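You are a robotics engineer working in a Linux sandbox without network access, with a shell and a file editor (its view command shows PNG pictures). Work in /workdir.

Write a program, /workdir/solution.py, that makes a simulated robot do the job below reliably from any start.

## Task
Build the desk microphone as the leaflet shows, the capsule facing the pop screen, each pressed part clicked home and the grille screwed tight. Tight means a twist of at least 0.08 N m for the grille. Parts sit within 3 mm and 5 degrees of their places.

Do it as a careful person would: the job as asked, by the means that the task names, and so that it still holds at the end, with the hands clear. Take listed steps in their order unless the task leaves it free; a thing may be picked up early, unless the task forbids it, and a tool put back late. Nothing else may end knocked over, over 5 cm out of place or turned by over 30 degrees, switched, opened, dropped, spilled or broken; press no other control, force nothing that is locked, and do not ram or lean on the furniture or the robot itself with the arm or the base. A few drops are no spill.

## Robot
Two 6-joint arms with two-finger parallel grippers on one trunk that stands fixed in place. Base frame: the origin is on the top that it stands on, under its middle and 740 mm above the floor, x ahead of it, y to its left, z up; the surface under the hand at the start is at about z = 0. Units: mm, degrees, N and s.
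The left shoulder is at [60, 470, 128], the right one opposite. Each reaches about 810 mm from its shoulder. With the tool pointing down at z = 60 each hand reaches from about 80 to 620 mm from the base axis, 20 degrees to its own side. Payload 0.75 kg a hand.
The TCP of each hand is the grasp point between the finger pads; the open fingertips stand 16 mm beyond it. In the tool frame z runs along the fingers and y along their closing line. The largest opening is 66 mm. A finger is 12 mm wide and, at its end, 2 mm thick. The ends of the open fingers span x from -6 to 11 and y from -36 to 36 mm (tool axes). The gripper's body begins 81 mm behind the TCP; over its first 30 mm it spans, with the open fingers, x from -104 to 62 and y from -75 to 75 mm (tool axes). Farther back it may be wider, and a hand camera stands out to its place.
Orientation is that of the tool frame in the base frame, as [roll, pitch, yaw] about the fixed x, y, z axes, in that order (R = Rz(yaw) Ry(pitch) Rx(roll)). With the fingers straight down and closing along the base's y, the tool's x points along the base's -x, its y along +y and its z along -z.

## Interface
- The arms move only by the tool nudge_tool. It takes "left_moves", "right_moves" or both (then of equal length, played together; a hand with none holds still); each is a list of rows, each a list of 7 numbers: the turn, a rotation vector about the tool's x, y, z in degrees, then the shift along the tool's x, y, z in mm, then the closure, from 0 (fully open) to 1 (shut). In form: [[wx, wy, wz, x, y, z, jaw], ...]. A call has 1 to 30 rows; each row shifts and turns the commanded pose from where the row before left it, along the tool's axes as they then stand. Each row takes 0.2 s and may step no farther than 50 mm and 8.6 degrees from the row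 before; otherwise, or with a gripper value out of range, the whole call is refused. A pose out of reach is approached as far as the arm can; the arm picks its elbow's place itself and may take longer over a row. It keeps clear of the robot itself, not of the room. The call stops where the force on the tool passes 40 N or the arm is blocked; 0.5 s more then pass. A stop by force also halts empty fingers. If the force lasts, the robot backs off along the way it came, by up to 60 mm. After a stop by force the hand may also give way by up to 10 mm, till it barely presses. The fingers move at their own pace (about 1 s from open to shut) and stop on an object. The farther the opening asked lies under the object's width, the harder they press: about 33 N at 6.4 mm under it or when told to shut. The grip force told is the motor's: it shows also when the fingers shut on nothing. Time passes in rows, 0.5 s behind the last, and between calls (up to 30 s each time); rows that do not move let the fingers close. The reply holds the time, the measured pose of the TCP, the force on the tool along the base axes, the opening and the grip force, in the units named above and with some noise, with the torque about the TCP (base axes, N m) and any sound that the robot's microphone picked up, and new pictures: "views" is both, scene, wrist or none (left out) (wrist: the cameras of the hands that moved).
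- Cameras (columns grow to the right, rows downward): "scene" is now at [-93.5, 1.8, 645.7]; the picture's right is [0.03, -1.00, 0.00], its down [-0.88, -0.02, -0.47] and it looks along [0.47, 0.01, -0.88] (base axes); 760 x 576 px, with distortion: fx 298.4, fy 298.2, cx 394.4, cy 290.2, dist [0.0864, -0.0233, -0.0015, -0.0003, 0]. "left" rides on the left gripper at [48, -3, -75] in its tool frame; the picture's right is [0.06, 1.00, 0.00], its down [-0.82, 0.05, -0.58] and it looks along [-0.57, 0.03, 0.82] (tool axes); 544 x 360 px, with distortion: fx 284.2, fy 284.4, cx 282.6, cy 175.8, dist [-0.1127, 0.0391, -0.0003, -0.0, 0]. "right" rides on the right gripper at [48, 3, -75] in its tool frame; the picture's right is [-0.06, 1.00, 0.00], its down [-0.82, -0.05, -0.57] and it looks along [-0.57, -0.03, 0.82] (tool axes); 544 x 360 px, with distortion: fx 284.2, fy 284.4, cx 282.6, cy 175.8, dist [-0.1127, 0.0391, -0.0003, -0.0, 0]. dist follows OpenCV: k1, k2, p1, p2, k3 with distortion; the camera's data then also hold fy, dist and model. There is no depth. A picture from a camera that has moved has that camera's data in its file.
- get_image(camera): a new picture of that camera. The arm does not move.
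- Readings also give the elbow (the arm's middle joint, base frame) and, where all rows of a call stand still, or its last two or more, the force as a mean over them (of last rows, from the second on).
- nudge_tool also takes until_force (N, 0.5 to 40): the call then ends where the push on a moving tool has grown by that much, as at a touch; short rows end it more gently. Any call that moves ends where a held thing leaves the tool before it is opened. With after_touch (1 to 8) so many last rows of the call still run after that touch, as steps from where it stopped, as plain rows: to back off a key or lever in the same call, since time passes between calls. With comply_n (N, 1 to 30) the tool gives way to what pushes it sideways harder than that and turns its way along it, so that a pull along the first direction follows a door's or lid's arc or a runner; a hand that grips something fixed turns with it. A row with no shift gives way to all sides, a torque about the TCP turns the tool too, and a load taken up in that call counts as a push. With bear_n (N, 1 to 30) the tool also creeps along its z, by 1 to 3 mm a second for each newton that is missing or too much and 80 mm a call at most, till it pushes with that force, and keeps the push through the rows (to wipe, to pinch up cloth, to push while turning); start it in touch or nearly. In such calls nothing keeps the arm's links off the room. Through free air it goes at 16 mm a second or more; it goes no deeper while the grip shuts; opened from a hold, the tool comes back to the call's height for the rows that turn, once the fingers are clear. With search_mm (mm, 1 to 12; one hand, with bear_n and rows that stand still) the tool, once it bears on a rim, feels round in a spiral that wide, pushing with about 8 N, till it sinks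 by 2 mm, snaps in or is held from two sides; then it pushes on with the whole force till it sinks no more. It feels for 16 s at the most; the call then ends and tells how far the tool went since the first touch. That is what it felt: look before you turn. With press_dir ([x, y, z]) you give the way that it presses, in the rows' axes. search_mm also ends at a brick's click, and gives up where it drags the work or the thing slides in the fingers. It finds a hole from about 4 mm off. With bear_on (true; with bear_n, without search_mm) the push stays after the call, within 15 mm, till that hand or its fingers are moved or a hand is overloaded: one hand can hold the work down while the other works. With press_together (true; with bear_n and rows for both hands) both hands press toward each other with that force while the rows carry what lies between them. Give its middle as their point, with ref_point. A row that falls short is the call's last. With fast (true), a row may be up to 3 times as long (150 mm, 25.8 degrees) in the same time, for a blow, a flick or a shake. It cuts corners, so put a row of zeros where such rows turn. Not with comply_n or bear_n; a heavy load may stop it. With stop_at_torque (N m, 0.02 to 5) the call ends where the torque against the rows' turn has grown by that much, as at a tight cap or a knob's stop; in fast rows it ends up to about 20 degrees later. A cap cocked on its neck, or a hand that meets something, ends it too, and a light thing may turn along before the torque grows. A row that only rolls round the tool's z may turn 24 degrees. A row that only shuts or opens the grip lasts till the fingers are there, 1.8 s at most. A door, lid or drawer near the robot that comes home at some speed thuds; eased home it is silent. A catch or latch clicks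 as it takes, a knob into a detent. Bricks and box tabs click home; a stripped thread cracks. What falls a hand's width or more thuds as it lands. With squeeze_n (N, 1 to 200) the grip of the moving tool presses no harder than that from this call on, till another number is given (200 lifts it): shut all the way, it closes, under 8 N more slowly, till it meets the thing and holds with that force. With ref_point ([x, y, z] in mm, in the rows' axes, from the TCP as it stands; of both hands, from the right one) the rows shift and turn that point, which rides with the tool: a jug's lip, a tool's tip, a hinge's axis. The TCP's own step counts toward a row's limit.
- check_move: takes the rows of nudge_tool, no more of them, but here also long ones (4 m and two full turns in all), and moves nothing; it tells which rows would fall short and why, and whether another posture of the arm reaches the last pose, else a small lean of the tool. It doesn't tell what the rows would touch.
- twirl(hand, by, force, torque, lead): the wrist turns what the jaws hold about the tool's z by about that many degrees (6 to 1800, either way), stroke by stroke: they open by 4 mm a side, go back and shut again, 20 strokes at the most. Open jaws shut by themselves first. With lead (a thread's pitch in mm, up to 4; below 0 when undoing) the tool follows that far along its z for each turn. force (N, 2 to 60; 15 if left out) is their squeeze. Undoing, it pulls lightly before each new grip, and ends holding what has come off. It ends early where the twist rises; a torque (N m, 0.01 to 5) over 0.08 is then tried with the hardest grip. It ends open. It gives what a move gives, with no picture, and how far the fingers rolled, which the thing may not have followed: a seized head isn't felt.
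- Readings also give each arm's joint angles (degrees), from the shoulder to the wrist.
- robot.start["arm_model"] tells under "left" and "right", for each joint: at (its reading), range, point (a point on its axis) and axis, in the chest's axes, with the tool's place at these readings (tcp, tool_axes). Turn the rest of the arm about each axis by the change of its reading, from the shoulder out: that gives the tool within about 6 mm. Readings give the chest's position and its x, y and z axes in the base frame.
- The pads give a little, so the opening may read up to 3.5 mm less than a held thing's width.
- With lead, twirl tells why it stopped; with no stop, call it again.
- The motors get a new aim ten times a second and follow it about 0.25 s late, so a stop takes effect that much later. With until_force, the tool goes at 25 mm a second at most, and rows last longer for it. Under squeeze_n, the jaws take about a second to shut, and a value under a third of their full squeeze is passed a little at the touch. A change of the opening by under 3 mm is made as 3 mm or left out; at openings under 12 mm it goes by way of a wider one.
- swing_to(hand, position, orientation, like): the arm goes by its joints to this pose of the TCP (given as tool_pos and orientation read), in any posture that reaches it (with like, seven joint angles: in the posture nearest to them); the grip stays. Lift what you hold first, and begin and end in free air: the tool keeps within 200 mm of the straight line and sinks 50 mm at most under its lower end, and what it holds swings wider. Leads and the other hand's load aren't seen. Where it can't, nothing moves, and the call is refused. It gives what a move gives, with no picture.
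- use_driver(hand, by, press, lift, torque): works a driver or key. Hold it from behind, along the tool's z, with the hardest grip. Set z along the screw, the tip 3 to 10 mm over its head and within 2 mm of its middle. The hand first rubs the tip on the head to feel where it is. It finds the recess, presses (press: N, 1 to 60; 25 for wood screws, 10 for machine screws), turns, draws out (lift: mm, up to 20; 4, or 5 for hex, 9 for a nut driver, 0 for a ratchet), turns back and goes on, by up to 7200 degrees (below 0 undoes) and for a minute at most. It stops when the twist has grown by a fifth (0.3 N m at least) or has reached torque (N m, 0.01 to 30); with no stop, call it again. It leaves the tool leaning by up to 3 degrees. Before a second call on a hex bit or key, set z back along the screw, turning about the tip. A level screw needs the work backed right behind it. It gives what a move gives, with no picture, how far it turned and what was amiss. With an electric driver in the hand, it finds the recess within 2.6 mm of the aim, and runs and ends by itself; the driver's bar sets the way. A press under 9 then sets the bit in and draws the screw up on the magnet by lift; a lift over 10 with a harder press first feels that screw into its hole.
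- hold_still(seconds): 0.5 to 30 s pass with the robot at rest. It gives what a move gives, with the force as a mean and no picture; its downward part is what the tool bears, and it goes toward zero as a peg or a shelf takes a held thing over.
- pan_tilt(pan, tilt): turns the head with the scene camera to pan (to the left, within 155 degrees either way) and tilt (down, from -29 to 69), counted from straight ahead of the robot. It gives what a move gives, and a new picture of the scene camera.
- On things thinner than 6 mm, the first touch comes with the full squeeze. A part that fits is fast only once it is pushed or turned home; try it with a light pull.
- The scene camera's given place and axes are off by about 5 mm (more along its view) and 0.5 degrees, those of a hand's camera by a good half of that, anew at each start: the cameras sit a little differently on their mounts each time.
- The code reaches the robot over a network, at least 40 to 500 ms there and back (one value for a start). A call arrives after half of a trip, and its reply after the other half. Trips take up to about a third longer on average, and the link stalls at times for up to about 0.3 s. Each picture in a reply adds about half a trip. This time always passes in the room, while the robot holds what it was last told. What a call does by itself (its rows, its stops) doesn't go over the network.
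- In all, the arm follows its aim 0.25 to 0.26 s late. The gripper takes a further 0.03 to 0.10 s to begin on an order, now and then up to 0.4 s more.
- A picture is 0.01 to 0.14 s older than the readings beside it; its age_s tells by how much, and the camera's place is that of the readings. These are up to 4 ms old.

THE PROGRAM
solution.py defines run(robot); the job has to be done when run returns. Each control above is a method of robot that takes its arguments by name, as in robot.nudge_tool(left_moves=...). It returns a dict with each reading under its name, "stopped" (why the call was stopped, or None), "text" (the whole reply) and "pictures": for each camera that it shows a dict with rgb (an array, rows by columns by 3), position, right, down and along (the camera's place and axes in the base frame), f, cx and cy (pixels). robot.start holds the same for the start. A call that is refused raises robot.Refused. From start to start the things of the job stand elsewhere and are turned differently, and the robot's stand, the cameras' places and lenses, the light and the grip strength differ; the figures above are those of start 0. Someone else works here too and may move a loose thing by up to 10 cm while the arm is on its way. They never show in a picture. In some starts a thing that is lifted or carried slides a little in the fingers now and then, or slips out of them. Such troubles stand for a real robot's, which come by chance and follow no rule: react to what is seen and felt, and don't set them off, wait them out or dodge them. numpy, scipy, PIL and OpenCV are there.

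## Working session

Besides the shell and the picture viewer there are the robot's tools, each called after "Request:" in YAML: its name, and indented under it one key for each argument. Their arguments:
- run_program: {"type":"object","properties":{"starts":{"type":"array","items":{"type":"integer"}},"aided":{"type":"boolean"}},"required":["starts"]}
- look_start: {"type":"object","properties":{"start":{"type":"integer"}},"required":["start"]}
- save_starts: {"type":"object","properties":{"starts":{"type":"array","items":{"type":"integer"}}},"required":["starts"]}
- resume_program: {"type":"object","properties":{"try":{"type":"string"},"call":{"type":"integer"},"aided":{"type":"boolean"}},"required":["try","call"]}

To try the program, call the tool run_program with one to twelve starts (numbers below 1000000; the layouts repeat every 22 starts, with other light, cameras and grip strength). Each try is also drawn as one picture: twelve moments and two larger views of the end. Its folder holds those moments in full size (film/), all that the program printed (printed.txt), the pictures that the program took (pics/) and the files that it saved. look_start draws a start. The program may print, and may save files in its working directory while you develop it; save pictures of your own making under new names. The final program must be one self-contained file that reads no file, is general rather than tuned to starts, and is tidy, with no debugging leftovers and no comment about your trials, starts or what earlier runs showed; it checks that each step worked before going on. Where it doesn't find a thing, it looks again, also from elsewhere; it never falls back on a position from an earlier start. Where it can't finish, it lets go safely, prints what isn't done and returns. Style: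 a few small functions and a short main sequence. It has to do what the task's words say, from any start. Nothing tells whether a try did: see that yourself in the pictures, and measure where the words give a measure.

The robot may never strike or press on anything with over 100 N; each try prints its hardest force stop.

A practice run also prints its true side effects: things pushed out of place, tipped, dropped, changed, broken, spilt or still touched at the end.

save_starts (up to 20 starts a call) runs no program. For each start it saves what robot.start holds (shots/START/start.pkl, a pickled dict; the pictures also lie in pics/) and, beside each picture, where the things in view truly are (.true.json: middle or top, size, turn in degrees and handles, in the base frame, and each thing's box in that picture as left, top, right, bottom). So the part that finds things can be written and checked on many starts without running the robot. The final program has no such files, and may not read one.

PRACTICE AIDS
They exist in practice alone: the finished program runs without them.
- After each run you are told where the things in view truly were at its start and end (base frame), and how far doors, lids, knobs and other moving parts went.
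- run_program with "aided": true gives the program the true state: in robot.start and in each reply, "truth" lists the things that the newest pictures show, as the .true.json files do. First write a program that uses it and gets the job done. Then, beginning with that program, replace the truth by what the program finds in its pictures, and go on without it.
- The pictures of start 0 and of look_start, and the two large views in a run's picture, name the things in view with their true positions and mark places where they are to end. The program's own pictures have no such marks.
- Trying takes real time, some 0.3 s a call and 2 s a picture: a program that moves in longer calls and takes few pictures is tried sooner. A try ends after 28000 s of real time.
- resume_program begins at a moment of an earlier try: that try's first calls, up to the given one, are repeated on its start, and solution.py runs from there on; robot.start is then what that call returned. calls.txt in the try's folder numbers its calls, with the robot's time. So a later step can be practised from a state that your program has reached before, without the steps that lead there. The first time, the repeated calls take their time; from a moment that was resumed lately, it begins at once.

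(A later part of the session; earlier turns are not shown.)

```bash
cd /workdir; cat src/70_bench.py src/75_finding.py
```

```text
# ---------------------------------------------------------------- the bench

POLE = [Solid(116, 0, 14), Solid(92, 0, 82), Solid(44, 0, 700, shift(12) @ turn(Y, -15))]
BASE = [Solid(210, 0, 80), Solid(140, 80, 160)]
RAISES = np.array([[0, a, b, 0, -a - b, 0] for a in (0, -5, -12, -22, -36, -50) for b in (0, -10, -25, -45, 15, 35)])[1:]
LIFTS, RETREATS = np.array([(shift(z=up), shift(z=-back)) for up in (0, 40, 100, 200) for back in (0, 40, 100)][1:]).swapaxes(0, 1)


class Bench:
    """The two arms and all that stands between them."""

    def __init__(self, robot):
        self.robot, self.belief = robot, Belief()
        self.arms = [Arm(robot, side, self.belief) for side in ('left', 'right')]
        self.foot, self.rack, self.leaflet, self.parts = make_foot(), make_rack(), make_leaflet(), make_parts()
        self.loose = [self.foot, self.leaflet, self.rack, *sorted(self.parts, key=Thing.plainness)]
        self.standing = []  # the things whose places are known
        for thing in self.loose:
            thing.spot = self.belief.unknown(np.zeros(6), np.zeros(6))

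    def put(self, thing, rest, spot, sigma):
        """Notes that a thing stands at a spot: x, y, yaw and, unless it lies flat on the table, lift and lean."""
        thing.rest = rest
        thing.spot.reset([*spot, 0, 0, 0][:6], [*sigma, 0, 0, 0][:6])
        if thing not in self.standing:
            self.standing.append(thing)

    def place(self, thing, T, rest, sigma):
        """Notes that a thing was found at T, resting in that way."""
        spot = T @ inv(rest)
        free_turn = len(thing.turns) > 2 and abs(rest[2, 2]) > 0.9
        self.put(thing, rest, [*spot[:2, 3], heading(spot[:, 0]), spot[2, 3]], [sigma, sigma, 0 if free_turn else 4])

    def lose(self, part):
        """Notes that a part is not where it was thought to be, and may lie any way up."""
        part.astray = True
        if part in self.standing:
            self.standing.remove(part)

    def leave(self, thing, T):
        """Notes that a thing was let go at T."""
        middle = apply(T, thing.points()).mean(0)
        self.put(thing, shift(*-middle) @ T, [*middle[:2], 0, middle[2]], [1.5, 1.5, 1.5, 1.5, 2, 2])

    def join(self, part):
        """Notes that a part is now one with the foot."""
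        self.loose.remove(part)
        self.standing.remove(part)
        self.foot.fitted += tuple(moved(part.shape, part.seat))

    def seat(self, part, T):
        """Of the poses in which a part may sit on the foot, the nearest to T."""
        return min(part.seat @ turn(Z, part.turns), key=lambda seat: np.linalg.norm(between(self.foot.pose() @ seat, T)[:3]))

    def height(self, part):
        """How far a standing part is above its seat."""
        return (part.pose() - self.foot.pose() @ part.seat)[2, 3]

    def seated(self, part):
        """Whether a part stands on its seat, or so little above it as it does before it is made fast."""
        if part not in self.standing:
            return False
        miss = between(self.foot.pose() @ self.seat(part, part.pose()), part.pose())
        return np.linalg.norm(miss[:2]) < 6 and np.linalg.norm(miss[3:5]) < 4 and abs(miss[5]) < part.play + 1

    def holder(self):
        return next((arm for arm in self.arms if arm.load), None)

    def other(self, arm):
        return self.arms[arm is self.arms[0]]

    def fixed(self):
        return POLE + [solid for arm in self.arms for solid in moved(BASE, shift(*arm.shoulder[:2]))]

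    def solids(self, skip=()):
        return [solid for thing in self.standing if thing not in skip
                for solid in moved(thing.solids(), thing.pose()) if not solid.mark]

    # keeping clear

    def clearance(self, arm, joints, opening, load=np.zeros((0, 3)), skip=(), tips=0):
        """The smallest gap between the arm and the things, for each of the postures.

        The fingertips and the load count as that much farther from the table as tips says.
        """
        centres, radii = arm.balls(joints, opening, load)
        gap = centres[..., 2] + tips * (radii < 12)
        for solid in self.fixed() + self.solids(skip):
            gap = np.minimum(gap, solid.distance(centres))
        return (gap - radii).min(-1)

    def apart(self, arm, joints, opening, load=np.zeros((0, 3))):
        """The smallest gap between the arm in these postures and the other one as it stands."""
        other = self.other(arm)
        (a, ra), (b, rb) = arm.balls(joints, opening, load), other.balls(other.joints, other.opening)
        return (np.linalg.norm(a[..., None, :] - b, axis=-1) - ra[:, None] - rb).min((-1, -2))

    def route(self, arm, goal, margin=25):
        """A path of joint angles to the goal that keeps clear, by way of raised or drawn back postures where needed."""
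        load = apply(arm.held, arm.load.points()) if arm.load else np.zeros((0, 3))
        ends = np.array([arm.joints, goal])

        def gaps(path):
            return np.minimum(self.clearance(arm, path, arm.opening, load), self.apart(arm, path, arm.opening, load))

        def clear(path):
            away = np.linalg.norm(arm.tool(path)[:, None, :3, 3] - arm.tool(ends)[:, :3, 3], axis=-1)
            return gaps(path) >= np.minimum((tight + 0.15 * away).min(1), margin)

        tight = np.minimum(gaps(ends) - 1.5, margin)
        vias = np.vstack([PARKED, *(ends[:, None] + RAISES), *arm.solve(LIFTS @ arm.tool(ends)[:, None] @ RETREATS)])
        nodes = np.vstack([ends, vias[np.isfinite(arm.strain(vias)) & clear(vias)]])
        lengths, known, refusals = np.linalg.norm(nodes - nodes[:, None], axis=-1) + 5, set(), 0
        while refusals < 15:
            total, onward = dijkstra(lengths, indices=1, return_predecessors=True)
            if np.isinf(total[0]):
                break
            legs = [(0, onward[0])]
            while legs[-1][1] != 1:
                legs.append((legs[-1][1], onward[legs[-1][1]]))
            for a, b in sorted(set(legs) - known, key=min):
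                if not clear(np.linspace(nodes[a], nodes[b], int(abs(nodes[a] - nodes[b]).max() / 1.5) + 2)).all():
                    break
                known.add((a, b))
            else:
                paths = [arm.pace(nodes[a], nodes[b]) for a, b in legs]
                path = np.vstack(paths)
                barred = arm.barred(path)
                if not barred:
                    return path
                a, b = legs[np.searchsorted(np.cumsum([len(part) for part in paths]), barred[0] * len(path) - 0.5)]
                refusals += 1
            lengths[a, b] = lengths[b, a] = np.inf
        if margin > 8:
            return self.route(arm, goal, margin / 2)
        raise Trouble(f'the {arm.side} arm finds no clear way')

    def park(self, arm):
        if abs(arm.joints - PARKED)[:3].max() > 15:
            arm.follow(self.route(arm, PARKED))

    def go(self, arm, target, margin=25):
        self.park(self.other(arm))
        arm.follow(self.route(arm, arm.solve(target), margin))

    # looking

    def look(self, arm, thing, picture=None, needed=SEEN):
        """Fits a standing thing in the hand's picture and learns from it; tells whether it is there."""
        picture = picture or arm.picture()
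        arm.offsets.loosen([0.03] * 6)
        unknowns = [arm.offsets, arm.flange, thing.spot]

        def model():
            return inv(arm.camera()) @ thing.pose()

        cover = moved(self.solids([thing]), inv(arm.camera()))
        cover += moved(arm.load.shape, inv(arm.mount) @ arm.held) if arm.load else []
        prior, _, covariance = self.belief.predict(model, unknowns)
        quality, seen, covariance = picture.fit(thing.solids(), prior, covariance, cover)
        if quality < needed:
            return False
        self.belief.learn(model, unknowns, seen, covariance)
        return True

    def viewpoints(self, arm, point, distance, margin, skip, used):
        """Clear tool poses whose camera sees the point past the fingertips, with their costs: easy and new ones first."""
        sight = turn(Y, -16)[:3, 2] * distance + arm.mount[:3, 3]
        poses = np.array([pose(point) @ turn(Z, a) @ turn(Y, 106 + slope) @ pose(-sight)
                          for a in ANY_TURN for slope in (53, 68, 83)])
        joints = arm.solve(poses)
        cost = arm.strain(joints) + abs(joints - arm.joints).max(-1) / 60
        cost += np.where(self.clearance(arm, joints, arm.opening) < margin, np.inf, 0)
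        for T in used:
            cost += 4 * np.maximum(1 - np.degrees(Rotation.from_matrix((inv(T) @ poses)[:, :3, :3]).magnitude()) / 80, 0)
        sights = np.linspace((poses @ arm.mount)[:, :3, 3], point, 25)
        for solid in self.fixed() + self.solids(skip):
            cost += 3 * (solid.distance(sights).min(0) < 12)
        return [(cost[k], poses[k]) for k in np.argsort(cost) if np.isfinite(cost[k])]


# ---------------------------------------------------------------- finding things in a picture

GRID = 3  # mm between the places that are tried
PLACES = np.stack(np.meshgrid(np.arange(-360, 660, GRID), np.arange(-540, 540, GRID), [0.0]), -1)[:, :, 0]
LIKELY, SURE = 0.2, 0.3  # the scores from which a find is worth a closer look, and is taken without one
HEAD_VIEWS = (0, 69), (0, 45), (50, 65), (-50, 65), (150, 65)


def oddness(means, tint):
    """How unlike a tint the means of Picture.tints are; about 1 is still the same."""
    looks = np.concatenate([means[..., :3], np.sqrt(abs(means[..., 3:4] - means[..., :1] ** 2))], -1)
    return np.linalg.norm((looks - tint) / ([0.3, 0.08, 0.1, 0.15] + np.abs(tint) * [0.25, 0.5, 0.6, 0.2]), axis=-1)


def box_sum(image, mm):
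    return cv2.boxFilter(image, -1, (int(mm / GRID) | 1,) * 2, normalize=False)


class Search:
    """The search for one thing in one picture.

    Colours and bare table round about tell where to try, the outline tells whether it is there.
    """

    def __init__(self, bench, picture, thing):
        self.bench, self.picture, self.thing, self.view = bench, picture, thing, inv(picture.camera)
        self.others = others = bench.fixed() + bench.solids([thing, *bench.parts] if thing is bench.rack else [thing])
        self.cover, self.places = moved(others, self.view), PLACES.copy()
        plates = moved(bench.foot.shape[:1], bench.foot.pose()) if bench.foot in bench.standing and thing.astray else []
        for plate in plates:
            self.places[plate.distance(PLACES + 10 * Z) < 0, 2] = PLATE
        self.open = picture.free * (1 - self.shade([s for s in others if not any((s.frame == p.frame).all() for p in plates)]))
        near = self.pixels(PLACES[np.linalg.norm(PLACES - [200, 0, 0], axis=-1) < 330])
        u, v = near[picture.shows(near)].round().astype(int).T
        table = self.open[v, u] * (1 - self.shade(plates)[v, u]) > 0
        self.tints = picture.tints((v[table], u[table]) if table.sum() > 100 else picture.free > 0)
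        grey = np.exp(-((self.tints[..., :3] / np.float32([0.9, 0.16, 0.16])) ** 2).sum(-1) ** 2)
        self.bare = np.maximum(grey, self.shade(plates)) * (1 - cv2.dilate(picture.edge_maps().max(0), np.ones((2, 2))) ** 10)

    def shade(self, solids):
        return cv2.dilate(self.picture.silhouette(solids, self.view), np.ones((5, 5))).astype(np.float32)

    def pixels(self, points):
        seen = apply(self.view, points.reshape(-1, 3))
        return np.where(seen[:, 2:] > 40, self.picture.project(seen), -9).reshape(*points.shape[:-1], 2)

    def span(self, T, mm):
        """How many pixels so many mm are at T."""
        return int(mm * self.picture.lens[0, 0] / np.linalg.norm((self.view @ T)[:3, 3])) + 1

    def proposals(self, rest, count):
        """The places that suit the thing best."""
        size = np.ptp(apply(rest, self.thing.points()), axis=0)
        width, around = 0.9 * np.sqrt(size[0] * size[1]), size[:2].max() + 0.7 * size[2] + 6
        at = self.pixels(self.places + size[2] / 2 * Z).astype(np.float32)
        seen, tints, bare = (cv2.remap(image, at, None, cv2.INTER_LINEAR)
                             for image in (self.open, self.tints * self.open[..., None], self.bare * self.open))
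        area = box_sum(seen, width) + 0.01
        rim, bare_rim = (box_sum(image, around + 24) - box_sum(image, around) + 5 for image in (seen, bare))
        odd = 0.6 * oddness(box_sum(tints, width) / area[..., None], self.thing.tint) + 2 * (1 - area / area.max()) ** 2
        odd += 2 * (1 - bare_rim / rim) + 3 * (box_sum(bare, width) / area) ** 2
        for place in self.thing.not_at:
            odd[np.linalg.norm(PLACES[..., :2] - place, axis=-1) < 25] = np.inf
        for _ in range(count):
            row, column = np.unravel_index(odd.argmin(), odd.shape)
            if odd[row, column] < 3.3:
                yield self.places[row, column]
            cv2.circle(odd, (int(column), int(row)), int(0.9 * width / GRID), 9, -1)

    def rate(self, T, reach):
        """Slides the thing from T onto the edges near by: its score and its pose, at the same height."""
        shape, eye = self.thing.shape, self.picture.camera[:3, 3]
        votes, seen = self.picture.slide(shape, self.view @ T, reach, self.cover)
        middle = self.thing.points().mean(0)
        before, after = apply(T, [middle])[0], apply(self.picture.camera @ seen, [middle])[0]
        return votes, pose(eye + (after - eye) * (before - eye)[2] / (after - eye)[2] - before) @ T

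    def in_view(self, T):
        """The share of its outline that shows if the thing is at T."""
        seen, shape = self.view @ T, self.thing.shape
        return self.picture.trace(shape, seen, self.cover)[3].sum() / outline(shape, inv(seen)[:3, 3])[2].sum()

    def judge(self, T, reach=3):
        """How surely the thing is at T, by its outline, its colours and what is round it, with that pose trimmed."""
        votes, T = self.rate(T, reach)
        inside = self.picture.silhouette(self.thing.shape, self.view @ T)
        rim = (cv2.dilate(inside, np.ones((15, 15))) - cv2.dilate(inside, np.ones((7, 7)))) * self.open
        if not inside.any() or votes <= 0:
            return 0, T
        odd = oddness(np.average(self.tints[inside > 0], 0, self.open[inside > 0] + 0.02), self.thing.tint)
        alone = ((rim * self.bare).sum() + 20) / (rim.sum() + 20)
        return votes * np.sqrt(self.in_view(T)) * np.exp(-odd ** 2 / 6) * (0.25 + 0.75 * alone), T

    def has_room(self, T, height):
        """Whether all else leaves room for the thing at T, at that height above its lowest point."""
        points = apply(T, self.thing.points())
        core = (0.7 * points + 0.3 * points.mean(0)) * [1, 1, 0] + (points[:, 2].min() + height) * Z
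        return all(solid.distance(core).min() > 0 for solid in self.others)

    def on_table(self, tip):
        """Poses in which the thing may rest, tipped over by so much."""
        rest = self.thing.resting(tip)
        radius = np.linalg.norm(np.ptp(apply(rest, self.thing.points())[:, :2], axis=0)) / 2
        for place in self.proposals(rest, 3 if radius > 70 else 6):
            pixels = self.span(pose(place), radius)
            step = np.clip(300 / pixels, 8, 15)
            tries = [self.rate(T, int(0.6 * pixels) + 4) for T in self.turned(pose(place) @ rest, rest, step)]
            for _, T in sorted(tries, key=lambda t: -t[0])[:3]:
                finer = T @ inv(rest) @ turn(Z, step / 3 * np.arange(-2, 3)) @ rest
                yield max((self.rate(F, int(0.1 * pixels) + 2) for F in finer), key=lambda t: t[0])[1], rest

    def turned(self, T, rest, step):
        """All the different poses that come of turning the thing on the spot."""
        span = 360 / len(self.thing.turns) if abs(rest[2, 2]) > 0.9 else 360
        return T @ inv(rest) @ turn(Z, np.arange(0, span, step)) @ rest

    def best(self):
        """The likeliest find: its score, its pose, and the part of the pose that is its rest."""
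        bench, thing, upright = self.bench, self.thing, []
        if thing.berth is not None and bench.rack in bench.standing:
            upright += [T for T in bench.rack.pose() @ turn(Z, HALF_TURN) @ thing.berth if self.has_room(T, 25)]
        if thing.astray:
            upright += [bench.foot.pose() @ thing.seat @ shift(z=z) for z in (1, thing.depth)]
        finds = [(0, None, None)] + [(*self.judge(T, self.span(T, 15)), shift(z=T[2, 3])) for T in upright]
        for tip in thing.tips if thing.astray else thing.laid or thing.tips[:thing.berth is None]:
            finds += [(*self.judge(T), rest) for T, rest in self.on_table(tip) if self.has_room(T, 5)]
        return max(finds, key=lambda find: find[0] * (0.8 if find[0] and lean(find[1]) > 150 else 1))

    def best_turn(self, T, rest):
        """In a close picture: of all the turns on the spot, the pose whose outline fits best."""
        A = np.column_stack([between(rest, twist(v) @ rest) for v in np.eye(6)])
        covariance = A * np.square([0.3, 0.3, 5, 5, 5, 0.5]) @ A.T
        fits = [self.picture.fit(self.thing.shape, self.view @ turned, covariance, self.cover, 6)
                for turned in self.turned(T, rest, 15)]
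        return self.picture.camera @ max(fits, key=lambda fit: fit[0])[1]


def notice(bench, picture, thing, needed):
    """Searches a picture for a thing and notes where it is; tells whether it was found."""
    score, T, rest = Search(bench, picture, thing).best()
    if score > needed:
        bench.place(thing, T, rest, 6)
        thing.score = score
    return score > needed


def still_there(bench, picture, thing):
    """Whether a picture from the head leaves no doubt that a thing is where it was."""
    if thing not in bench.standing:
        return False
    search = Search(bench, picture, thing)
    if search.in_view(thing.pose()) < 0.5 or (thing in bench.parts and bench.seated(thing)):
        return True
    before, thing.score = thing.score, search.judge(thing.pose(), 5)[0]
    return thing.score > max(0.7 * before, 0.15)


def head_picture(bench, pan, tilt):
    """A picture from the head, whose camera is set right by the foot once the hands have measured that."""
    picture = Picture(bench.robot.pan_tilt(pan=pan, tilt=tilt)['pictures']['scene'])
    if bench.foot in bench.standing and bench.foot.spot.sigma[0] < 4:
        score, T = Search(bench, picture, bench.foot).judge(bench.foot.pose(), 9)
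        if score > max(0.8 * bench.foot.score, SURE):
            picture.camera[:3, 3] += (bench.foot.pose() - T)[:3, 3]
    return picture


def survey(bench):
    """Parks the arms and turns the head until every loose thing is either where it was or found anew."""
    for arm in bench.arms:
        bench.park(arm)
    missing = [thing for thing in bench.loose if all(arm.load is not thing for arm in bench.arms)]
    for view in HEAD_VIEWS:
        picture = head_picture(bench, *view)
        if view == HEAD_VIEWS[0]:
            missing = [thing for thing in missing if not still_there(bench, picture, thing)]
        for needed in (0.5, 0.4, SURE, LIKELY):
            missing = [thing for thing in missing
                       if not notice(bench, picture, thing, needed if thing in bench.parts else SURE)]
        if not missing:
            break
    bench.standing = [thing for thing in bench.standing if thing not in missing or thing not in bench.parts]


def approach(bench, arms, point, distance, skip, used, margin=25):
    """Brings the camera of the handiest arm to look at a point, from a side not yet used; gives that arm."""
    views = [(cost + np.linalg.norm(point - arm.shoulder) / 60, arm, T) for arm in arms
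             for cost, T in bench.viewpoints(arm, point, distance, margin, skip, used)[:12]]
    for _, arm, T in sorted(views, key=lambda view: view[0]):
        if permitted(bench, arm, T):
            used.append(T)
            bench.go(arm, T, margin)
            return arm
    return None


def sweep(bench, parts):
    """Looks all over the table with the hands' cameras for those of the parts that the head does not see."""
    for x, y in itertools.product((320, 60), (-330, -110, 110, 330)):
        missing = [part for part in parts if part not in bench.standing]
        arm = missing and approach(bench, bench.arms, np.array([x, y, 0.0]), 320, (), [])
        if arm:
            picture = arm.picture()
            for part in missing:
                notice(bench, picture, part, SURE)
                part.score = 0


def inspect(bench, thing):
    """Takes a close look at a thing, if need be from two sides; tells whether it is there, or near by."""
    middle, used = apply(thing.pose(), thing.points()).mean(0), []
    for _ in range(2):
        arm = approach(bench, bench.arms, middle, 170 + np.ptp(thing.points()) / 2, [thing], used)
        if arm is None:
            break
        picture = arm.picture()
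        if thing in bench.parts:
            search = Search(bench, picture, thing)
            score, T, rest = search.best()
            if score < LIKELY:
                continue
            bench.place(thing, search.best_turn(T, rest), rest, 3)
        if bench.look(arm, thing, picture):
            return True
    return False


def locate(bench, part):
    """Makes sure of where everything is, and of the foot and the part exactly."""
    survey(bench)
    if bench.foot.spot.sigma[0] > 4 and not inspect(bench, bench.foot):
        raise Trouble('the foot is not where it seemed to be')
    if bench.holder() or bench.seated(part):
        return
    sweep(bench, [part])
    if part not in bench.standing:
        bench.lose(part)
        part.not_at = ()
        raise Trouble(f'the {part.name} is nowhere to be seen')
    seemed = apply(part.pose(), part.points()).mean(0)[:2]
    if not inspect(bench, part):
        part.not_at += (seemed,)
        bench.standing.remove(part)
        raise Trouble(f'the {part.name} is not where it seemed to be')
```

```bash
cd /workdir; cat src/80_plans.py src/85_steps.py src/90_main.py
```

```text
# ---------------------------------------------------------------- choosing grasps

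BACK_OFF = 45  # how far behind a grasp the hand stops to look
HOVER = 18  # how far above everything a part is brought over its seat


def own_room(part, grasp):
    """The gap between a part and the body of the hand that holds it."""
    return min((solid.distance(apply(grasp.pose, HAND_BALLS[:, :3])) - HAND_BALLS[:, 3]).min() for solid in part.shape)


def holds(bench, part, T, grasps, lift=25, support=None):
    """The ways to hold a part at T, coming from behind and going up by lift: {(arm, grasp): [(cost, tool), ...]}."""
    found = {}
    for arm, grasp in itertools.product(bench.arms, [grasp for grasp in grasps if own_room(part, grasp) > 6]):
        for tool in T @ turn(Z, part.turns) @ grasp.pose:
            if tool[2, 2] < 0.1 and np.linalg.norm(tool[:3, 3] - HAND * tool[:3, 2] - arm.shoulder) < 610:
                found.setdefault((arm, grasp.opening), []).append((grasp, tool))
    ways = {}
    for (arm, opening), options in found.items():
        tools = np.array([tool for _, tool in options])
        joints = arm.solve(np.array([tools, tools @ shift(z=-BACK_OFF), shift(z=lift) @ tools]))
        cost = arm.strain(joints).max(0) + np.where(np.ptp(joints, axis=0).max(-1) < 40, 0, np.inf)
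        cost += 12 * np.maximum((tools @ arm.mount)[:, 2, 2] + 0.4, 0)  # a camera that looks up misses the table
        which = np.isfinite(cost)
        touch = bench.clearance(arm, joints[:, which], opening, skip=[part]).min(0)
        room = bench.clearance(arm, joints[:, which], opening, skip=[part, support], tips=20).min(0)
        cost[which] += np.where(touch > -0.5, 16 * np.maximum(1 - room / 22, 0) ** 3, np.inf)
        for k in np.argsort(cost)[:np.isfinite(cost).sum()]:
            ways.setdefault((arm, options[k][0]), []).append((cost[k], tools[k]))
    return ways


@dataclass
class Carry:
    cost: float
    arm: Arm
    grasp: Grasp
    start: np.ndarray  # the tool's pose at the pick
    goal: np.ndarray  # and where it lets go
    tip: float = None  # how the part is to rest on the table; None: it goes to its seat


def carries(starts, goals, tip=None):
    """The ways for one hand to get from the starts to the goals, the easiest first."""
    found = []
    for arm, grasp in [key for key in starts if key in goals]:
        for (a, start), (b, goal) in itertools.product(starts[arm, grasp][:4], goals[arm, grasp][:3]):
            swing = abs(arm.solve(start) - arm.solve(goal)).max() / 200
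            found.append(Carry(grasp.cost * (tip is None) + a + b + swing, arm, grasp, start, goal, tip))
    return sorted(found, key=lambda carry: carry.cost)


def permitted(bench, arm, tool):
    """Whether the robot lets the hand come to this pose, and a little beyond, without meeting its own body."""
    bench.park(bench.other(arm))
    around = arm.solve(np.array([shift(x, y) @ tool for x, y in ((4, 0), (0, 4), (-4, 0), (0, -4))]))
    stops = arm.joints, drawn_in(arm.joints), drawn_in(around[0]), around[0]
    path = np.vstack([*(np.linspace(a, b, 8)[1:] for a, b in zip(stops, stops[1:])), around])
    return max(arm.barred(path), default=0) < 0.85


def first_permitted(bench, ways):
    known = {}
    for way in itertools.takewhile(lambda _: len(known) < 120, ways):
        for tool in (way.start, way.goal):
            if (way.arm, tool.tobytes()) not in known:
                known[way.arm, tool.tobytes()] = permitted(bench, way.arm, tool)
            if not known[way.arm, tool.tobytes()]:
                break
        else:
            return way
    return None


def free_places(bench, part, tip):
    """Poses on the table, well clear of all else, where a part could be laid: the handiest first."""
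    rest, solids = part.resting(tip), bench.fixed() + bench.solids([part])
    yaws = (0,) if tip in (0, 180) else range(0, 360, 30)
    spots = np.array(list(itertools.product(range(60, 361, 20), range(-320, 321, 20), [15])))
    room = np.min([solid.distance(spots) for solid in solids], 0)
    merit, places = np.minimum(room, 90) - np.linalg.norm(spots - [220, 0, 0], axis=1) / 8, []
    while len(places) < 8 * len(yaws) and merit.max() > -np.inf:
        spot = spots[merit.argmax()]
        merit[np.linalg.norm(spots - spot, axis=1) < 70] = -np.inf
        places += [shift(*spot[:2]) @ turn(Z, yaw) @ rest for yaw in yaws]
    return [T for T in places if min(solid.distance(apply(T, part.points())).min() for solid in solids) > 15]


def plan(bench, part, to_seat=True):
    """The next carry: straight to the seat, else to a place on the table from which the seat is easier to reach."""
    holder = bench.holder()
    if holder:
        seating = [Grasp(inv(holder.held), holder.width)]
        starts = {(holder, seating[0]): [(0, holder.tool())]}
    else:
        seating = part.grasps
        starts = holds(bench, part, part.pose(), [*part.grasps, *part.spare], support=bench.rack)
    seats = holds(bench, part, bench.foot.pose() @ part.seat, seating, part.depth + part.above + HOVER, bench.foot)
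    best = first_permitted(bench, carries(starts, seats)) if to_seat and part.turn_shows(lean(part.pose())) else None
    if best and best.cost < 9:
        return best
    relays = []
    for tip in sorted(part.tips):
        for T in free_places(bench, part, tip):
            there = holds(bench, part, T, dict.fromkeys(grasp for _, grasp in [*starts, *seats]))
            onward = carries(there, seats) if part.turn_shows(tip) else []
            for way in carries(starts, there, tip)[:4]:
                way.cost += onward[0].cost + 4 if onward else 40 + tip
                relays.append(way)
        if relays and min(way.cost for way in relays) < 40:
            break
    best = first_permitted(bench, sorted(relays + [best] * bool(best), key=lambda way: way.cost))
    if best is None:
        raise Trouble(f'no hand can take the {part.name} further')
    return best


# ---------------------------------------------------------------- handling parts

ASIDES = [(0, 0), (0, 0), *(1.2 * turn(Z, np.array([0, 180, 60, 240, 120, 300]))[:, :2, 0])]


def check_hold(bench, arm, picture, sigma=(0.3, 0.7, 0.3, 0.5, 0.2, 0.5)):
    """Fits the held part in the hand's picture, as it was and as if it had slid in the fingers a little or far."""
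    prior, cover = inv(arm.mount) @ arm.held, moved(bench.solids(), inv(arm.camera()))
    A = np.column_stack([between(arm.held, shift(*PAD) @ twist(v) @ shift(*-PAD) @ arm.held) for v in np.eye(6)])
    best = 0.15
    for spread in (sigma, (1, 5, 2, 3, 0.4, 3), (3, 20, 6, 8, 0.5, 8)):
        quality, seen, _ = picture.fit(arm.load.shape, prior, A * np.square(spread) @ A.T, cover)
        if quality > 1.1 * best + 0.03:
            best, arm.held = quality, arm.mount @ seen


def let_go(bench, arm):
    """Opens the hand, backs off and notes where the part was left."""
    arm.relax()
    if arm.load:
        bench.leave(arm.load, arm.tool() @ arm.held)
    arm.load = None
    arm.grip(arm.opening + SPARE)
    arm.line(arm.tool() @ shift(z=-BACK_OFF))
    arm.grip(WIDEST)


def review(bench, arm, part):
    """Looks at the foot and at a part on it; tells whether both are there."""
    picture = arm.picture()
    return bench.look(arm, bench.foot, picture) and bench.look(arm, part, picture)


def pick(bench, part, way):
    """Looks at a part from just behind the grasp, takes it and lifts it."""
    arm, grasp = way.arm, inv(part.pose()) @ way.start
    bench.go(arm, way.start @ shift(z=-BACK_OFF))
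    if not bench.look(arm, part):
        raise Trouble(f'the {part.name} is not where it was')
    tool = part.pose() @ grasp
    arm.jaw = 1 - way.grasp.opening / WIDEST
    arm.line(tool @ shift(z=-18))
    arm.settle(tool, tolerance=0.9, away=-tool[:3, 2])
    arm.relax()
    arm.grip(0, squeeze_n=part.squeeze)
    if not max(way.grasp.width - 5, 2) < arm.opening < way.grasp.width + 2.5:
        arm.grip(max(way.grasp.opening - SPARE, arm.opening))
        let_go(bench, arm)
        part.astray = True
        raise Trouble(f'the fingers missed the {part.name}')
    arm.load, arm.held, arm.width = part, inv(arm.tool()) @ part.pose(), arm.opening
    arm.held = shift(y=-(arm.held @ grasp @ shift(*PAD))[1, 3]) @ arm.held
    bench.standing.remove(part)
    part.astray, part.not_at = False, ()
    check_hold(bench, arm, arm.picture(), (1, 0.7, 2.5, 1, 0.5, 0.7))
    arm.line(shift(z=25) @ arm.tool())


def set_down(bench, part, way):
    """Lays the held part on the table."""
    arm = way.arm
    T = min(way.goal @ inv(way.grasp.pose) @ turn(Z, part.turns),
            key=lambda T: np.linalg.norm(between(T @ inv(arm.held), way.goal)[:3]))
    bench.go(arm, shift(z=25) @ T @ inv(arm.held))
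    check_hold(bench, arm, arm.picture())
    arm.settle(shift(z=4) @ T @ inv(arm.held), arm.held[:3, 3], 1.5)
    arm.press(arm.held[:3, 3], 4)
    let_go(bench, arm)
    rest, part.laid, part.score = part.resting(way.tip), (way.tip,), 0
    yaw = heading(T[:3, 2]) if 30 < way.tip < 150 else heading(T[:3, 1]) - 90
    bench.put(part, rest, [*(T[:2, 3] - (turn(Z, yaw) @ rest)[:2, 3]), yaw], [2, 2, 3])


def fit_on(bench, part, way):
    """Brings the held part over its seat, lowers it and presses it home; where it catches, it aims again."""
    arm, hover = way.arm, part.depth + part.above + HOVER
    seat = bench.seat(part, way.goal @ arm.held)

    def target(height):
        return shift(z=height) @ bench.foot.pose() @ seat @ inv(arm.held)

    def height():
        return (arm.tool() @ arm.held - bench.foot.pose() @ seat)[2, 3]

    def take_aim():
        picture = arm.picture()
        check_hold(bench, arm, picture)
        return bench.look(arm, bench.foot, picture)

    bench.go(arm, target(hover))
    if not take_aim():
        bench.foot.spot.loosen([5, 5, 3, 0, 0, 0])
        raise Trouble('the foot is not where it was')
    arm.line(target(hover - 9))
    caught = part.depth
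    for aside in ASIDES:
        arm.line(target(caught + 6), 8)
        take_aim()
        arm.settle(shift(*aside) @ target(caught + 3), arm.held[:3, 3], 0.5)
        arm.press(arm.held[:3, 3], height(), part.play if part.clicks else -np.inf)
        part.home = arm.clicked
        arm.relax()
        bench.foot.spot.loosen([0.3, 0.3, 0.2, 0, 0, 0])
        take_aim()
        if part.home or height() < part.play:
            let_go(bench, arm)
            if not review(bench, arm, part) and not part.home:
                bench.lose(part)
            return
        caught = part.depth if height() > part.depth - 6 else height()
    arm.line(target(hover))
    raise Trouble(f'the {part.name} does not go onto its seat')


def reach_over(bench, part, grasps):
    """Brings a hand to a seated part in one of the grasps, a look away from it; gives the arm and the tool's pose."""
    tops = holds(bench, part, bench.foot.pose() @ part.seat @ shift(z=part.play / 2), grasps, 0, bench.foot)
    way = first_permitted(bench, carries(tops, tops))
    if way is None:
        raise Trouble(f'no hand reaches the top of the {part.name}')
    grasp = inv(bench.foot.pose()) @ way.start
    bench.go(way.arm, way.start @ shift(z=-BACK_OFF))
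    if not review(bench, way.arm, part):
        bench.lose(part)
        raise Trouble(f'the {part.name} is not where it was')
    return way.arm, bench.foot.pose() @ grasp


def push_home(bench, part):
    """Presses a seated part down with the shut fingertips until it clicks."""
    top = shift(z=part.points()[:, 2].max() + 3)
    arm, tool = reach_over(bench, part, [Grasp(top @ turn(Y, 180 + t) @ shift(*-END), 0, abs(t) / 5) for t in UPRIGHT])
    arm.grip(0)
    arm.line(tool @ shift(z=-12))
    arm.settle(tool, END)
    arm.press(END, 3 + part.play / 2, np.inf, beyond=3)
    part.home = arm.clicked
    arm.relax()
    arm.line(shift(z=20) @ arm.tool())
    arm.grip(WIDEST)
    if not part.home:
        raise Trouble(f'the {part.name} does not click')


def screw_down(bench, part):
    """Turns the seated grille from above until a further try gains nothing, and sees that it went down."""
    arm, tool = reach_over(bench, part, [Grasp(shift(z=48) @ turn(Y, 180), 50)])
    tool = tool @ twist(arm.flange.value)
    arm.line(tool @ shift(z=-18))
    for _ in range(7):
        arm.settle(tool, tolerance=1)
        arm.relax()
        reply = arm.read(bench.robot.twirl(hand=arm.side, by=600, force=25, torque=0.15, lead=1.0))
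        tight = 'torque asked for' in str(reply['stopped']) and reply['fingers rolled'] < 10
        arm.slack = np.zeros(6)
        arm.line(tool @ shift(z=-BACK_OFF * tight))
        if tight:
            break
    bench.foot.spot.loosen([4, 4, 5, 0, 0, 0])
    part.spot.loosen([2, 2, 0, 3, 1, 1])
    part.home = tight and review(bench, arm, part) and bench.height(part) < 2
    if not part.home:
        raise Trouble(f'the {part.name} does not get tight')


# ---------------------------------------------------------------- the job

def calibrate(bench, arm):
    """Learns the errors of an arm's readings by looking at the foot from three sides."""
    used, seen = [], 0
    while seen < 3:
        middle, distance = bench.foot.pose()[:3, 3] + 20 * Z, 240 if seen else 300
        if len(used) > 7 or not approach(bench, [arm], middle, distance, [bench.foot], used, 45):
            raise Trouble(f'the {arm.side} hand does not see the foot')
        if bench.look(arm, bench.foot, needed=0.36):
            seen += 1
        else:
            survey(bench)


def get_ready(bench):
    """Parks the arms, calibrates them and finds all the things."""
    for arm in bench.arms:
        arm.find_mount()
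        arm.follow([arm.joints - [0, 12, 0, 0, 0, 0], drawn_in(arm.joints), PARKED])
    survey(bench)
    if bench.foot not in bench.standing:
        raise Trouble('the foot is nowhere to be seen')
    for arm in bench.arms:
        calibrate(bench, arm)
    bench.standing = [bench.foot]
    survey(bench)
    sweep(bench, bench.parts)


def advance(bench, part):
    """Takes a part one carry further; tells whether it is now fast on its seat."""
    locate(bench, part)
    if not (part.home or bench.seated(part)):
        way = plan(bench, part)
        if not way.arm.load:
            pick(bench, part, way)
        (fit_on if way.tip is None else set_down)(bench, part, way)
    if bench.seated(part) and not part.home:
        if part.clicks:
            push_home(bench, part)
        if part.screws:
            screw_down(bench, part)
        return True
    return part.home


def install(bench, part):
    """Fits one part to the microphone; after a trouble it looks afresh and goes on from there."""
    for _ in range(9):
        try:
            if advance(bench, part):
                return bench.join(part)
        except Trouble as trouble:
            print(f'Trying again: {trouble}.')
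            for arm in bench.arms:
                if arm.jaw and not arm.load:
                    arm.relax()
                    arm.grip(WIDEST)
    raise Trouble(f'the {part.name} could not be fitted')


def clear_hands(bench):
    """Lays down what a hand still holds and parks the arms."""
    arm = bench.holder()
    if arm:
        set_down(bench, arm.load, plan(bench, arm.load, to_seat=False))
    for arm in bench.arms:
        bench.park(arm)


def run(robot):
    bench = Bench(robot)
    try:
        get_ready(bench)
        for part in bench.parts:
            install(bench, part)
    except (Trouble, robot.Refused) as trouble:
        print(f'Stopped: {trouble}. Not fitted:', ', '.join(part.name for part in bench.parts if part in bench.loose))
    try:
        clear_hands(bench)
    except (Trouble, robot.Refused) as trouble:
        print(f'The hands are not clear: {trouble}.')
```

```bash
cd /workdir; cat dev/harness.py dev/build.sh dev/t5.py dev/load.py dev/brief.py dev/presses.py dev/fits.py
```

```text
# ================================================================ development harness
import pickle, os, sys, time, traceback, glob
sys.path.insert(0, '/workdir/dev')
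from draw import draw
np.set_printoptions(precision=2, suppress=True, linewidth=220)
TRUE = {'foot': 'microphone foot', 'rack': 'parts rack', 'leaflet': 'microphone leaflet'}
class Rec:
    def __init__(s, robot):
        s._r = robot; s.start = robot.start; s.Refused = robot.Refused; s.n = 0; s.t = robot.start['time']; s.truth = {}; s.note(robot.start); s.log = []; s.last=robot.start
    def note(s, r):
        for t in r.get('truth') or []: s.truth[t['name']] = t
    def __getattr__(s, n):
        if n.startswith('__'): raise AttributeError(n)
        f = getattr(s._r, n)
        def g(**k):
            try: r = f(**k)
            except s.Refused as e: say('REFUSED', n, e); s.n += 1; raise
            s.n += 1; s.t = r.get('time', s.t); s.note(r); s.last=r
            s.log.append((n, k, {a: b for a, b in r.items() if a != 'pictures'}))
            if r.get('heard'): say('   SOUND', r['heard'])
            if n == 'twirl': say('   twirl', r[k['hand'] + '_tool_pos'], r['stopped'], r.get('fingers rolled'))
            elif r.get('stopped'): say('   STOPPED', r['stopped'])
            return r
        return g
REC = None; FITS = []; SEARCHES = []
LOGF = None
def say(*a):
    global LOGF
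    LOGF = LOGF or open('dev.txt', 'w')
    _print(f'[{REC.n} {REC.t:.0f}]' if REC else '', *a, file=LOGF, flush=True)
_print = print
def print(*a): say('PRINT', *a); _print(f'[{REC.n}]', *a)
def picdata(p): return dict(png=cv2.imencode('.png', p.rgb)[1], free=np.packbits(p.free), lens=p.lens, dist=p.distortion, camera=p.camera.copy())
def coverdata(cover): return [(c.round,c.half,c.frame,c.bore,c.mark) for c in cover]
_fit = Picture.fit
def fit(self, shape, prior, covariance, cover=(), tries=40):
    t = time.process_time(); out = _fit(self, shape, prior, covariance, cover, tries)
    if tries != 40: return out
    fr = sys._getframe(1); th = fr.f_locals.get('thing') or fr.f_locals['arm'].load; name = getattr(th, 'name', '?')
    say(f'  fit{len(FITS)} {fr.f_code.co_name} {name} q={out[0]:.2f} d', between(prior, out[1]), 'prior', np.sqrt(np.diag(covariance)).round(1), f'{time.process_time()-t:.1f}s')
    im = draw(self, [(shape, out[1], cover)], size=400, pad=20)
    cv2.putText(im, f'{len(FITS)} {name} {out[0]:.2f}', (4, 16), 0, .55, (255, 255, 0), 1, cv2.LINE_AA)
    os.makedirs('fits', exist_ok=True); cv2.imwrite(f'fits/{len(FITS):03d}.jpg', im[..., ::-1])
    FITS.append(dict(picdata(self), name=name, fn=fr.f_code.co_name, prior=prior, cov=covariance, out=out, cover=coverdata(cover), n=REC.n))
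    return out
Picture.fit = fit
def truth_of(thing): return REC.truth.get(TRUE.get(thing.name, thing.name))
def miss(thing, T=None):
    t = truth_of(thing)
    if t is None: return '?'
    p = apply(thing.pose() if T is None else T, thing.points()); d = (p.min(0) + p.max(0)) / 2 - t['centre']
    return f'{np.linalg.norm(d[:2]):.0f}' + ('!!' if np.linalg.norm(d[:2]) > 20 and thing.name != 'leaflet' else '')
def wrap(main):
    def run(robot):
        global REC
        REC = Rec(robot)
        try: main(REC)
        except Exception: say(traceback.format_exc()); _print(traceback.format_exc()[-900:])
        pickle.dump(FITS, open('fits.pkl', 'wb')); pickle.dump(REC.log, open('calls.pkl', 'wb'))
        _print('calls', REC.n, 'time', REC.t, 'cpu', round(time.process_time()))
    return run
Rec.__getstate__ = lambda s: {}
def traced(owner, name, after=None, before=None):
    f = owner[name] if isinstance(owner, dict) else getattr(owner, name)
    def g(*a, **k):
        if before: before(*a, **k)
        r = f(*a, **k)
        if after: after(r, *a, **k)
        return r
    if isinstance(owner, dict): owner[name] = g
    else: setattr(owner, name, g)
G = globals(); AIM = [None]
def _cmd(r, arm, commands, **k):
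    extra = [l for l in arm.reply['text'].split('\n') if not re.match(r'(left_|right_|time|chest|head|left joints|right joints|truth)', l) and l.strip()]
    if AIM[0] is not None:
        T, p = AIM[0]; say('     ', sys._getframe(2).f_code.co_name, 'off', apply(arm.tool(), [p])[0] - apply(T, [p])[0], 'rot', between(T, arm.tool())[:3].round(1), 'F', arm.force, 'op', arm.opening, *extra)
    elif extra and 'views' not in k: say('     ', *extra)
traced(Arm, 'command', _cmd)
def _aim(arm, T, p=PAD, *a, **k): AIM[0] = (T, p)
def _noaim(*a, **k): AIM[0] = None
traced(Arm, 'settle', _noaim, _aim)
traced(Arm, 'press', _noaim, lambda arm, p, depth, *a, **k: (_aim(arm, shift(z=-depth) @ arm.tool(), p), say('    press', round(depth, 1))))
traced(Arm, 'follow', None, _noaim)
traced(Arm, 'grip', lambda r, arm, o, **k: say('    grip', round(o, 1), '->', arm.opening, arm.reply[arm.side + '_grasp_force']))
def show(w): return f'{w.cost:.1f} {w.arm.side} w{w.grasp.width} tip {w.tip} tilt {lean(w.start @ turn(X, 180)):.0f} {lean(w.goal @ turn(X, 180)):.0f} {w.arm.solve(w.start).round()} {w.arm.solve(w.goal).round()} to {w.goal[:3, 3].round()}'
traced(G, 'plan', lambda w, b, p, **k: say('  plan', show(w)))
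for _n in ('pick', 'set_down', 'fit_on', 'push_home', 'screw_down', 'inspect', 'locate'):
    traced(G, _n, None, lambda b, p, *a, _n=_n: say(' ' + _n.upper(), p.name))
traced(G, 'sweep', None, lambda b, ps: [p for p in ps if p not in b.standing] and say(' SWEEP', [p.name for p in ps if p not in b.standing]))
def _best(r, s):
    if r[0] > 0.1: say(f'    search {s.thing.name} {r[0]:.2f} at', r[1][:3, 3].round(), f'lean {lean(r[1]):.0f} miss', miss(s.thing, r[1]))
    else: say(f'    search {s.thing.name} {r[0]:.2f}')
traced(Search, 'best', _best)
traced(G, 'still_there', lambda r, b, p, t: r or t not in b.standing or say(f'    doubt {t.name} {t.score:.2f} miss', miss(t)))
HEAD = []
def _head(p, b, pan, tilt):
    say('   head', pan, tilt); HEAD.append((p, REC.n))
traced(G, 'head_picture', _head, lambda *a: _noaim())
def _survey(r, b):
    say('  survey', ' '.join(f'{t.name.split()[-1]}:' + (f'{t.score:.2f}/{miss(t)}' if t in b.standing else 'NONE') for t in b.loose))
    p, n = HEAD[0]; HEAD.clear(); os.makedirs('heads', exist_ok=True)
    cv2.imwrite(f'heads/{n:04d}.jpg', draw(p, [(t.solids(), inv(p.camera) @ t.pose()) for t in b.standing], scale=2, pad=None, flip=False)[..., ::-1])
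traced(G, 'survey', _survey)
def _seated(r, b, p):
    if p in b.standing and sys._getframe(2).f_code.co_name == 'advance' and np.linalg.norm((p.pose() - b.foot.pose() @ p.seat)[:3, 3]) < 40:
        say('   seated', r, 'home', p.home, between(b.foot.pose() @ b.seat(p, p.pose()), p.pose()))
traced(Bench, 'seated', _seated)
traced(Bench, 'join', lambda r, b, p: say('  JOINED', p.name, truth_of(p) and {k: v for k, v in truth_of(p).items() if k in ('centre', 'yaw', 'size')}))
class Pk(pickle.Pickler):
    def persistent_id(s, o):
        if o is REC: return 'REC'
        if isinstance(o, type) and G.get(o.__name__) is o and o.__name__ != 'Rotation': return o.__name__
class Up(pickle.Unpickler):
    def persistent_load(s, n): return G[n]
def checkpoint(bench, part):
    for arm in bench.arms: arm.reply = {a: b for a, b in arm.reply.items() if a != 'pictures'}
    k = bench.parts.index(part)
    with open(f'ck{k}.pkl', 'wb') as f: Pk(f).dump((bench, k, REC.n, REC.t))
    say(f'==== {k} {part.name}')
traced(G, 'install', None, checkpoint)
def restore(robot):
    """the newest checkpoint whose arms stand as the robot does now"""
    for path in sorted(glob.glob('/workdir/runs/*/ck*.pkl'), key=os.path.getmtime)[::-1][:900]:
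        try: bench, k, n, t = Up(open(path, 'rb')).load()
        except Exception: continue
        if all(np.abs(np.array(a.reply[a.side + '_tool_pos']) - robot.start[a.side + '_tool_pos']).max() < 4 for a in bench.arms) and abs(t - robot.start['time']) < 4:
            robot.n = n; say('restored', path)
            for old, new in zip([bench.foot, *bench.parts], [make_foot(), *make_parts()]):
                if old in bench.parts[k:]:
                    for key, v in new.__dict__.items():
                        if key not in ('spot', 'rest', 'home', 'fitted', 'laid', 'astray', 'not_at', 'score'): setattr(old, key, v)
            return bench, k
    raise Exception('no checkpoint')
_run = run
def main(robot):
    if robot.start['time'] == 0: return _run(robot)
    bench, k = restore(robot)
    try:
        for part in bench.parts[k:k + UPTO]: install(bench, part)
    except Trouble as t: print('Stopped', t)
    clear_hands(bench)
UPTO = 11
run = wrap(main)
traced(Bench, 'height', lambda r, b, p: say('   height', p.name, round(r, 1)))
#!/bin/bash
# build.sh [test file]: solution.py = sources + harness + test
cd /workdir; cat src/*.py > solution.py
if [ -n "$1" ]; then cat dev/harness.py "$1" >> solution.py; fi
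python3 -m py_compile solution.py && wc -l solution.py

import sys,glob,pickle; sys.path.insert(0,'/workdir/dev')
from util import *
from mock import Mock
for f in sorted(glob.glob('/workdir/src/*.py')): exec(compile(open(f).read(),f,'exec'))
np.set_printoptions(precision=2, suppress=True, linewidth=200)
from draw import draw
LAY=pickle.load(open('/workdir/dev/layouts.pkl','rb'))
def repic(f):
    c=f['camera']; L=f['lens']
    p=Picture(dict(rgb=cv2.imdecode(f['png'],1),right=c[:3,0],down=c[:3,1],along=c[:3,2],position=c[:3,3],f=L[0,0],fy=L[1,1],cx=L[0,2],cy=L[1,2],dist=f['dist']))
    p.free=np.unpackbits(f['free'])[:p.free.size].reshape(p.free.shape); return p
def recover(f):
    out=[]
    for rnd,half,frame,bore,mark in f['cover']:
        s=object.__new__(Solid); s.round,s.half,s.frame,s.bore,s.mark=rnd,half,frame,bore,mark; out.append(s)
    return out
def fits(*runs): return [f for r in runs for d in glob.glob(f'/workdir/runs/{r}*') for f in pickle.load(open(d+'/fits.pkl','rb'))]
from scipy.spatial import cKDTree
def bundle(make,d,F,fixed=(),its=6,cov=None,show=None):
    d=np.array(d,float); free=[k for k in range(len(d)) if k not in fixed]
    views=[[repic(f),f['out'][1],f['cov'] if cov is None else cov,f['prior'],recover(f)] for f in F]
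    for it in range(its):
        A=np.eye(len(free))*.3; b=np.zeros(len(free)); Q=[]
        sh=make(*d); alt=[make(*(d+1e-3*np.eye(len(d))[k])) for k in free]
        for v in views:
            pic,T,C,P,cv=v
            q,T,_=pic.refine(sh,T,P,C,(4,3,2,1.5,1.2) if it in (0,2) else (2,1.5,1.2),cv); v[1]=T; Q.append(q)
            p,uv,n,w0=pic.trace(sh,T,cv)
            if len(p)<10 or q<.25: continue
            sp=1.5 if it>1 else 3
            off,st=pic.nearest_edges(uv,n,sp); w=w0*st/(1+(off/sp)**2)**2
            J=np.einsum('ni,nij->nj',n,pic.motion(T,p)); D=[]
            for a in alt:
                p2=outline(a,inv(T)[:3,3])[0]; dist,k=cKDTree(p2).query(p)
                D.append(np.where(dist<.005,((pic.project(apply(T,p2[k]))-uv)*n).sum(1)/1e-3,0))
            D=np.array(D).T; Hi=inv(J.T*w@J+4*inv(C)); r=off-J@Hi@(J.T*w@off-4*inv(C)@between(P,T)); D2=D-J@Hi@(J.T*w@D)
            A+=D.T*w@D2; b+=D.T*w@r
        d[free]+=np.linalg.solve(A,b)
    import inspect
    print(', '.join(f'{n}={x:.2f}' for n,x in zip(inspect.signature(make).parameters,d)),'| q',np.mean(Q).round(2),np.min(Q).round(2))
    return [draw(v[0],[(make(*d),v[1],v[4])],size=330,pad=8) for v in views],d,views
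TRUE = {'foot': 'microphone foot', 'rack': 'parts rack', 'leaflet': 'microphone leaflet'}
def usual(th): return shift(z=6.2) if th.name in ('circuit board', 'pop screen') else th.resting(th.tips[0])
def shot(n):
    s=pickle.load(open(f'/workdir/shots/{n}/start.pkl','rb'))
    tr={t['name']:t for t in json.load(open(glob.glob(f'/workdir/shots/{n}/pics/*scene.true.json')[0]))['things']}
    return s,tr
import json,os
import sys,re,glob
# brief.py RUN part [max lines]: condensed log of one part
d=glob.glob(f'/workdir/runs/{sys.argv[1]}')[0]; on=False; out=[]; last=None; pr=[]
for l in open(d+'/dev.txt'):
    l=l.rstrip()
    if '====' in l: on=l.split('====')[1].split()[0]==sys.argv[2]
    if not on or 'search' in l and 'head' or 'survey' in l or '  head ' in l or 'grip' in l and 'grip 0' not in l: continue
    m=re.search(r'settle off (\[.*?\]) rot (\[.*?\])',l)
    if m: last=m[1]+m[2]; continue
    m=re.search(r'press off \[(.*?)\].*F \[(.*?)\]',l)
    if m:
        o=[float(x) for x in m[1].split()]; F=[float(x) for x in m[2].split()]
        pr.append(f'({o[0]:.1f},{o[1]:.1f}){o[2]:.1f}/{F[2]:.0f}'+'*'*('snap' in l)); continue
    if pr: out.append('      '+' '.join(pr)); pr=[]
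    if re.search(r'    press \S+$',l): out.append(re.sub(r'\s+',' ',l+' settled '+str(last))); continue
    m=re.search(r'(fit\d+) (\w+) (.*) q=(\S+) d (\[.*?\]) prior \[(.*?)\]',l)
    if m:
        if m[2]=='check_hold' and max(float(x) for x in m[6].split())>2.6: out[-1]+=f' /{m[4]}'; continue
        out.append(f'{m[1]} {m[2][:4]} {m[3].split()[-1]} {m[4]} '+' '.join(f'{float(x):.1f}' for x in m[5][1:-1].split())); continue
    out.append(re.sub(r'\s+',' ',l)[:200])
print('\n'.join(out[:int(sys.argv[3]) if len(sys.argv)>3 else 60]))
import sys,re,glob
for d in sorted(glob.glob(f'/workdir/runs/{sys.argv[1]}*')):
    print(d); out=[]
    for l in open(d+'/dev.txt'):
        m=re.search(r'\[(\d+) (\d+)\] ==== \d+ (.*)',l)
        if m: print(' '.join(out)); out=[m[3].split()[-1].ljust(7), f'@{m[1]}']
        m=re.search(r'press off \[(.*?)\].*F \[(.*?)\]',l)
        if m:
            o=[float(x) for x in m[1].split()]; F=[float(x) for x in m[2].split()]
            if F[2]>6 or 'snap' in l: out.append(f'{o[2]:.1f}/{F[2]:.0f}'+('*' if 'snap' in l else ''))
        m=re.search(r'    press (\S+)$',l)
        if m: out.append('|')
        m=re.search(r'grip 0 -> (\S+)',l)
        if m: out.append('op'+m[1])
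        m=re.search(r'  (SET_DOWN|PUSH_HOME|SWEEP)',l)
        if m: out.append(m[1])
        m=re.search(r'twirl (.*) (\S+)$',l)
        if m: out.append(f'tw({m[1][-12:]}:{m[2]})')
        if 'PRINT' in l: out.append('<'+l.strip().split('PRINT ')[1].replace('Trying again: ','')[:60]+'>')
        if 'STOPPED' in l or 'REFUSED' in l: out.append('<'+l.strip()[:90]+'>')
    print(' '.join(out))
import sys,glob; sys.path.insert(0,'/workdir/dev')
from util import *
run=glob.glob(f'/workdir/runs/{sys.argv[1]}*')[0]; fs=sorted(glob.glob(run+'/fits/*.jpg'))
idx=eval(sys.argv[2]) if len(sys.argv)>2 else range(len(fs)); n=int(sys.argv[3]) if len(sys.argv)>3 else 6; sz=int(sys.argv[4]) if len(sys.argv)>4 else 270
ims=[cv2.imread(fs[k]) for k in idx if k<len(fs)]
grid([cv2.resize(i,None,fx=sz/400,fy=sz/400,interpolation=cv2.INTER_AREA) for i in ims],n,rgb=False)
```

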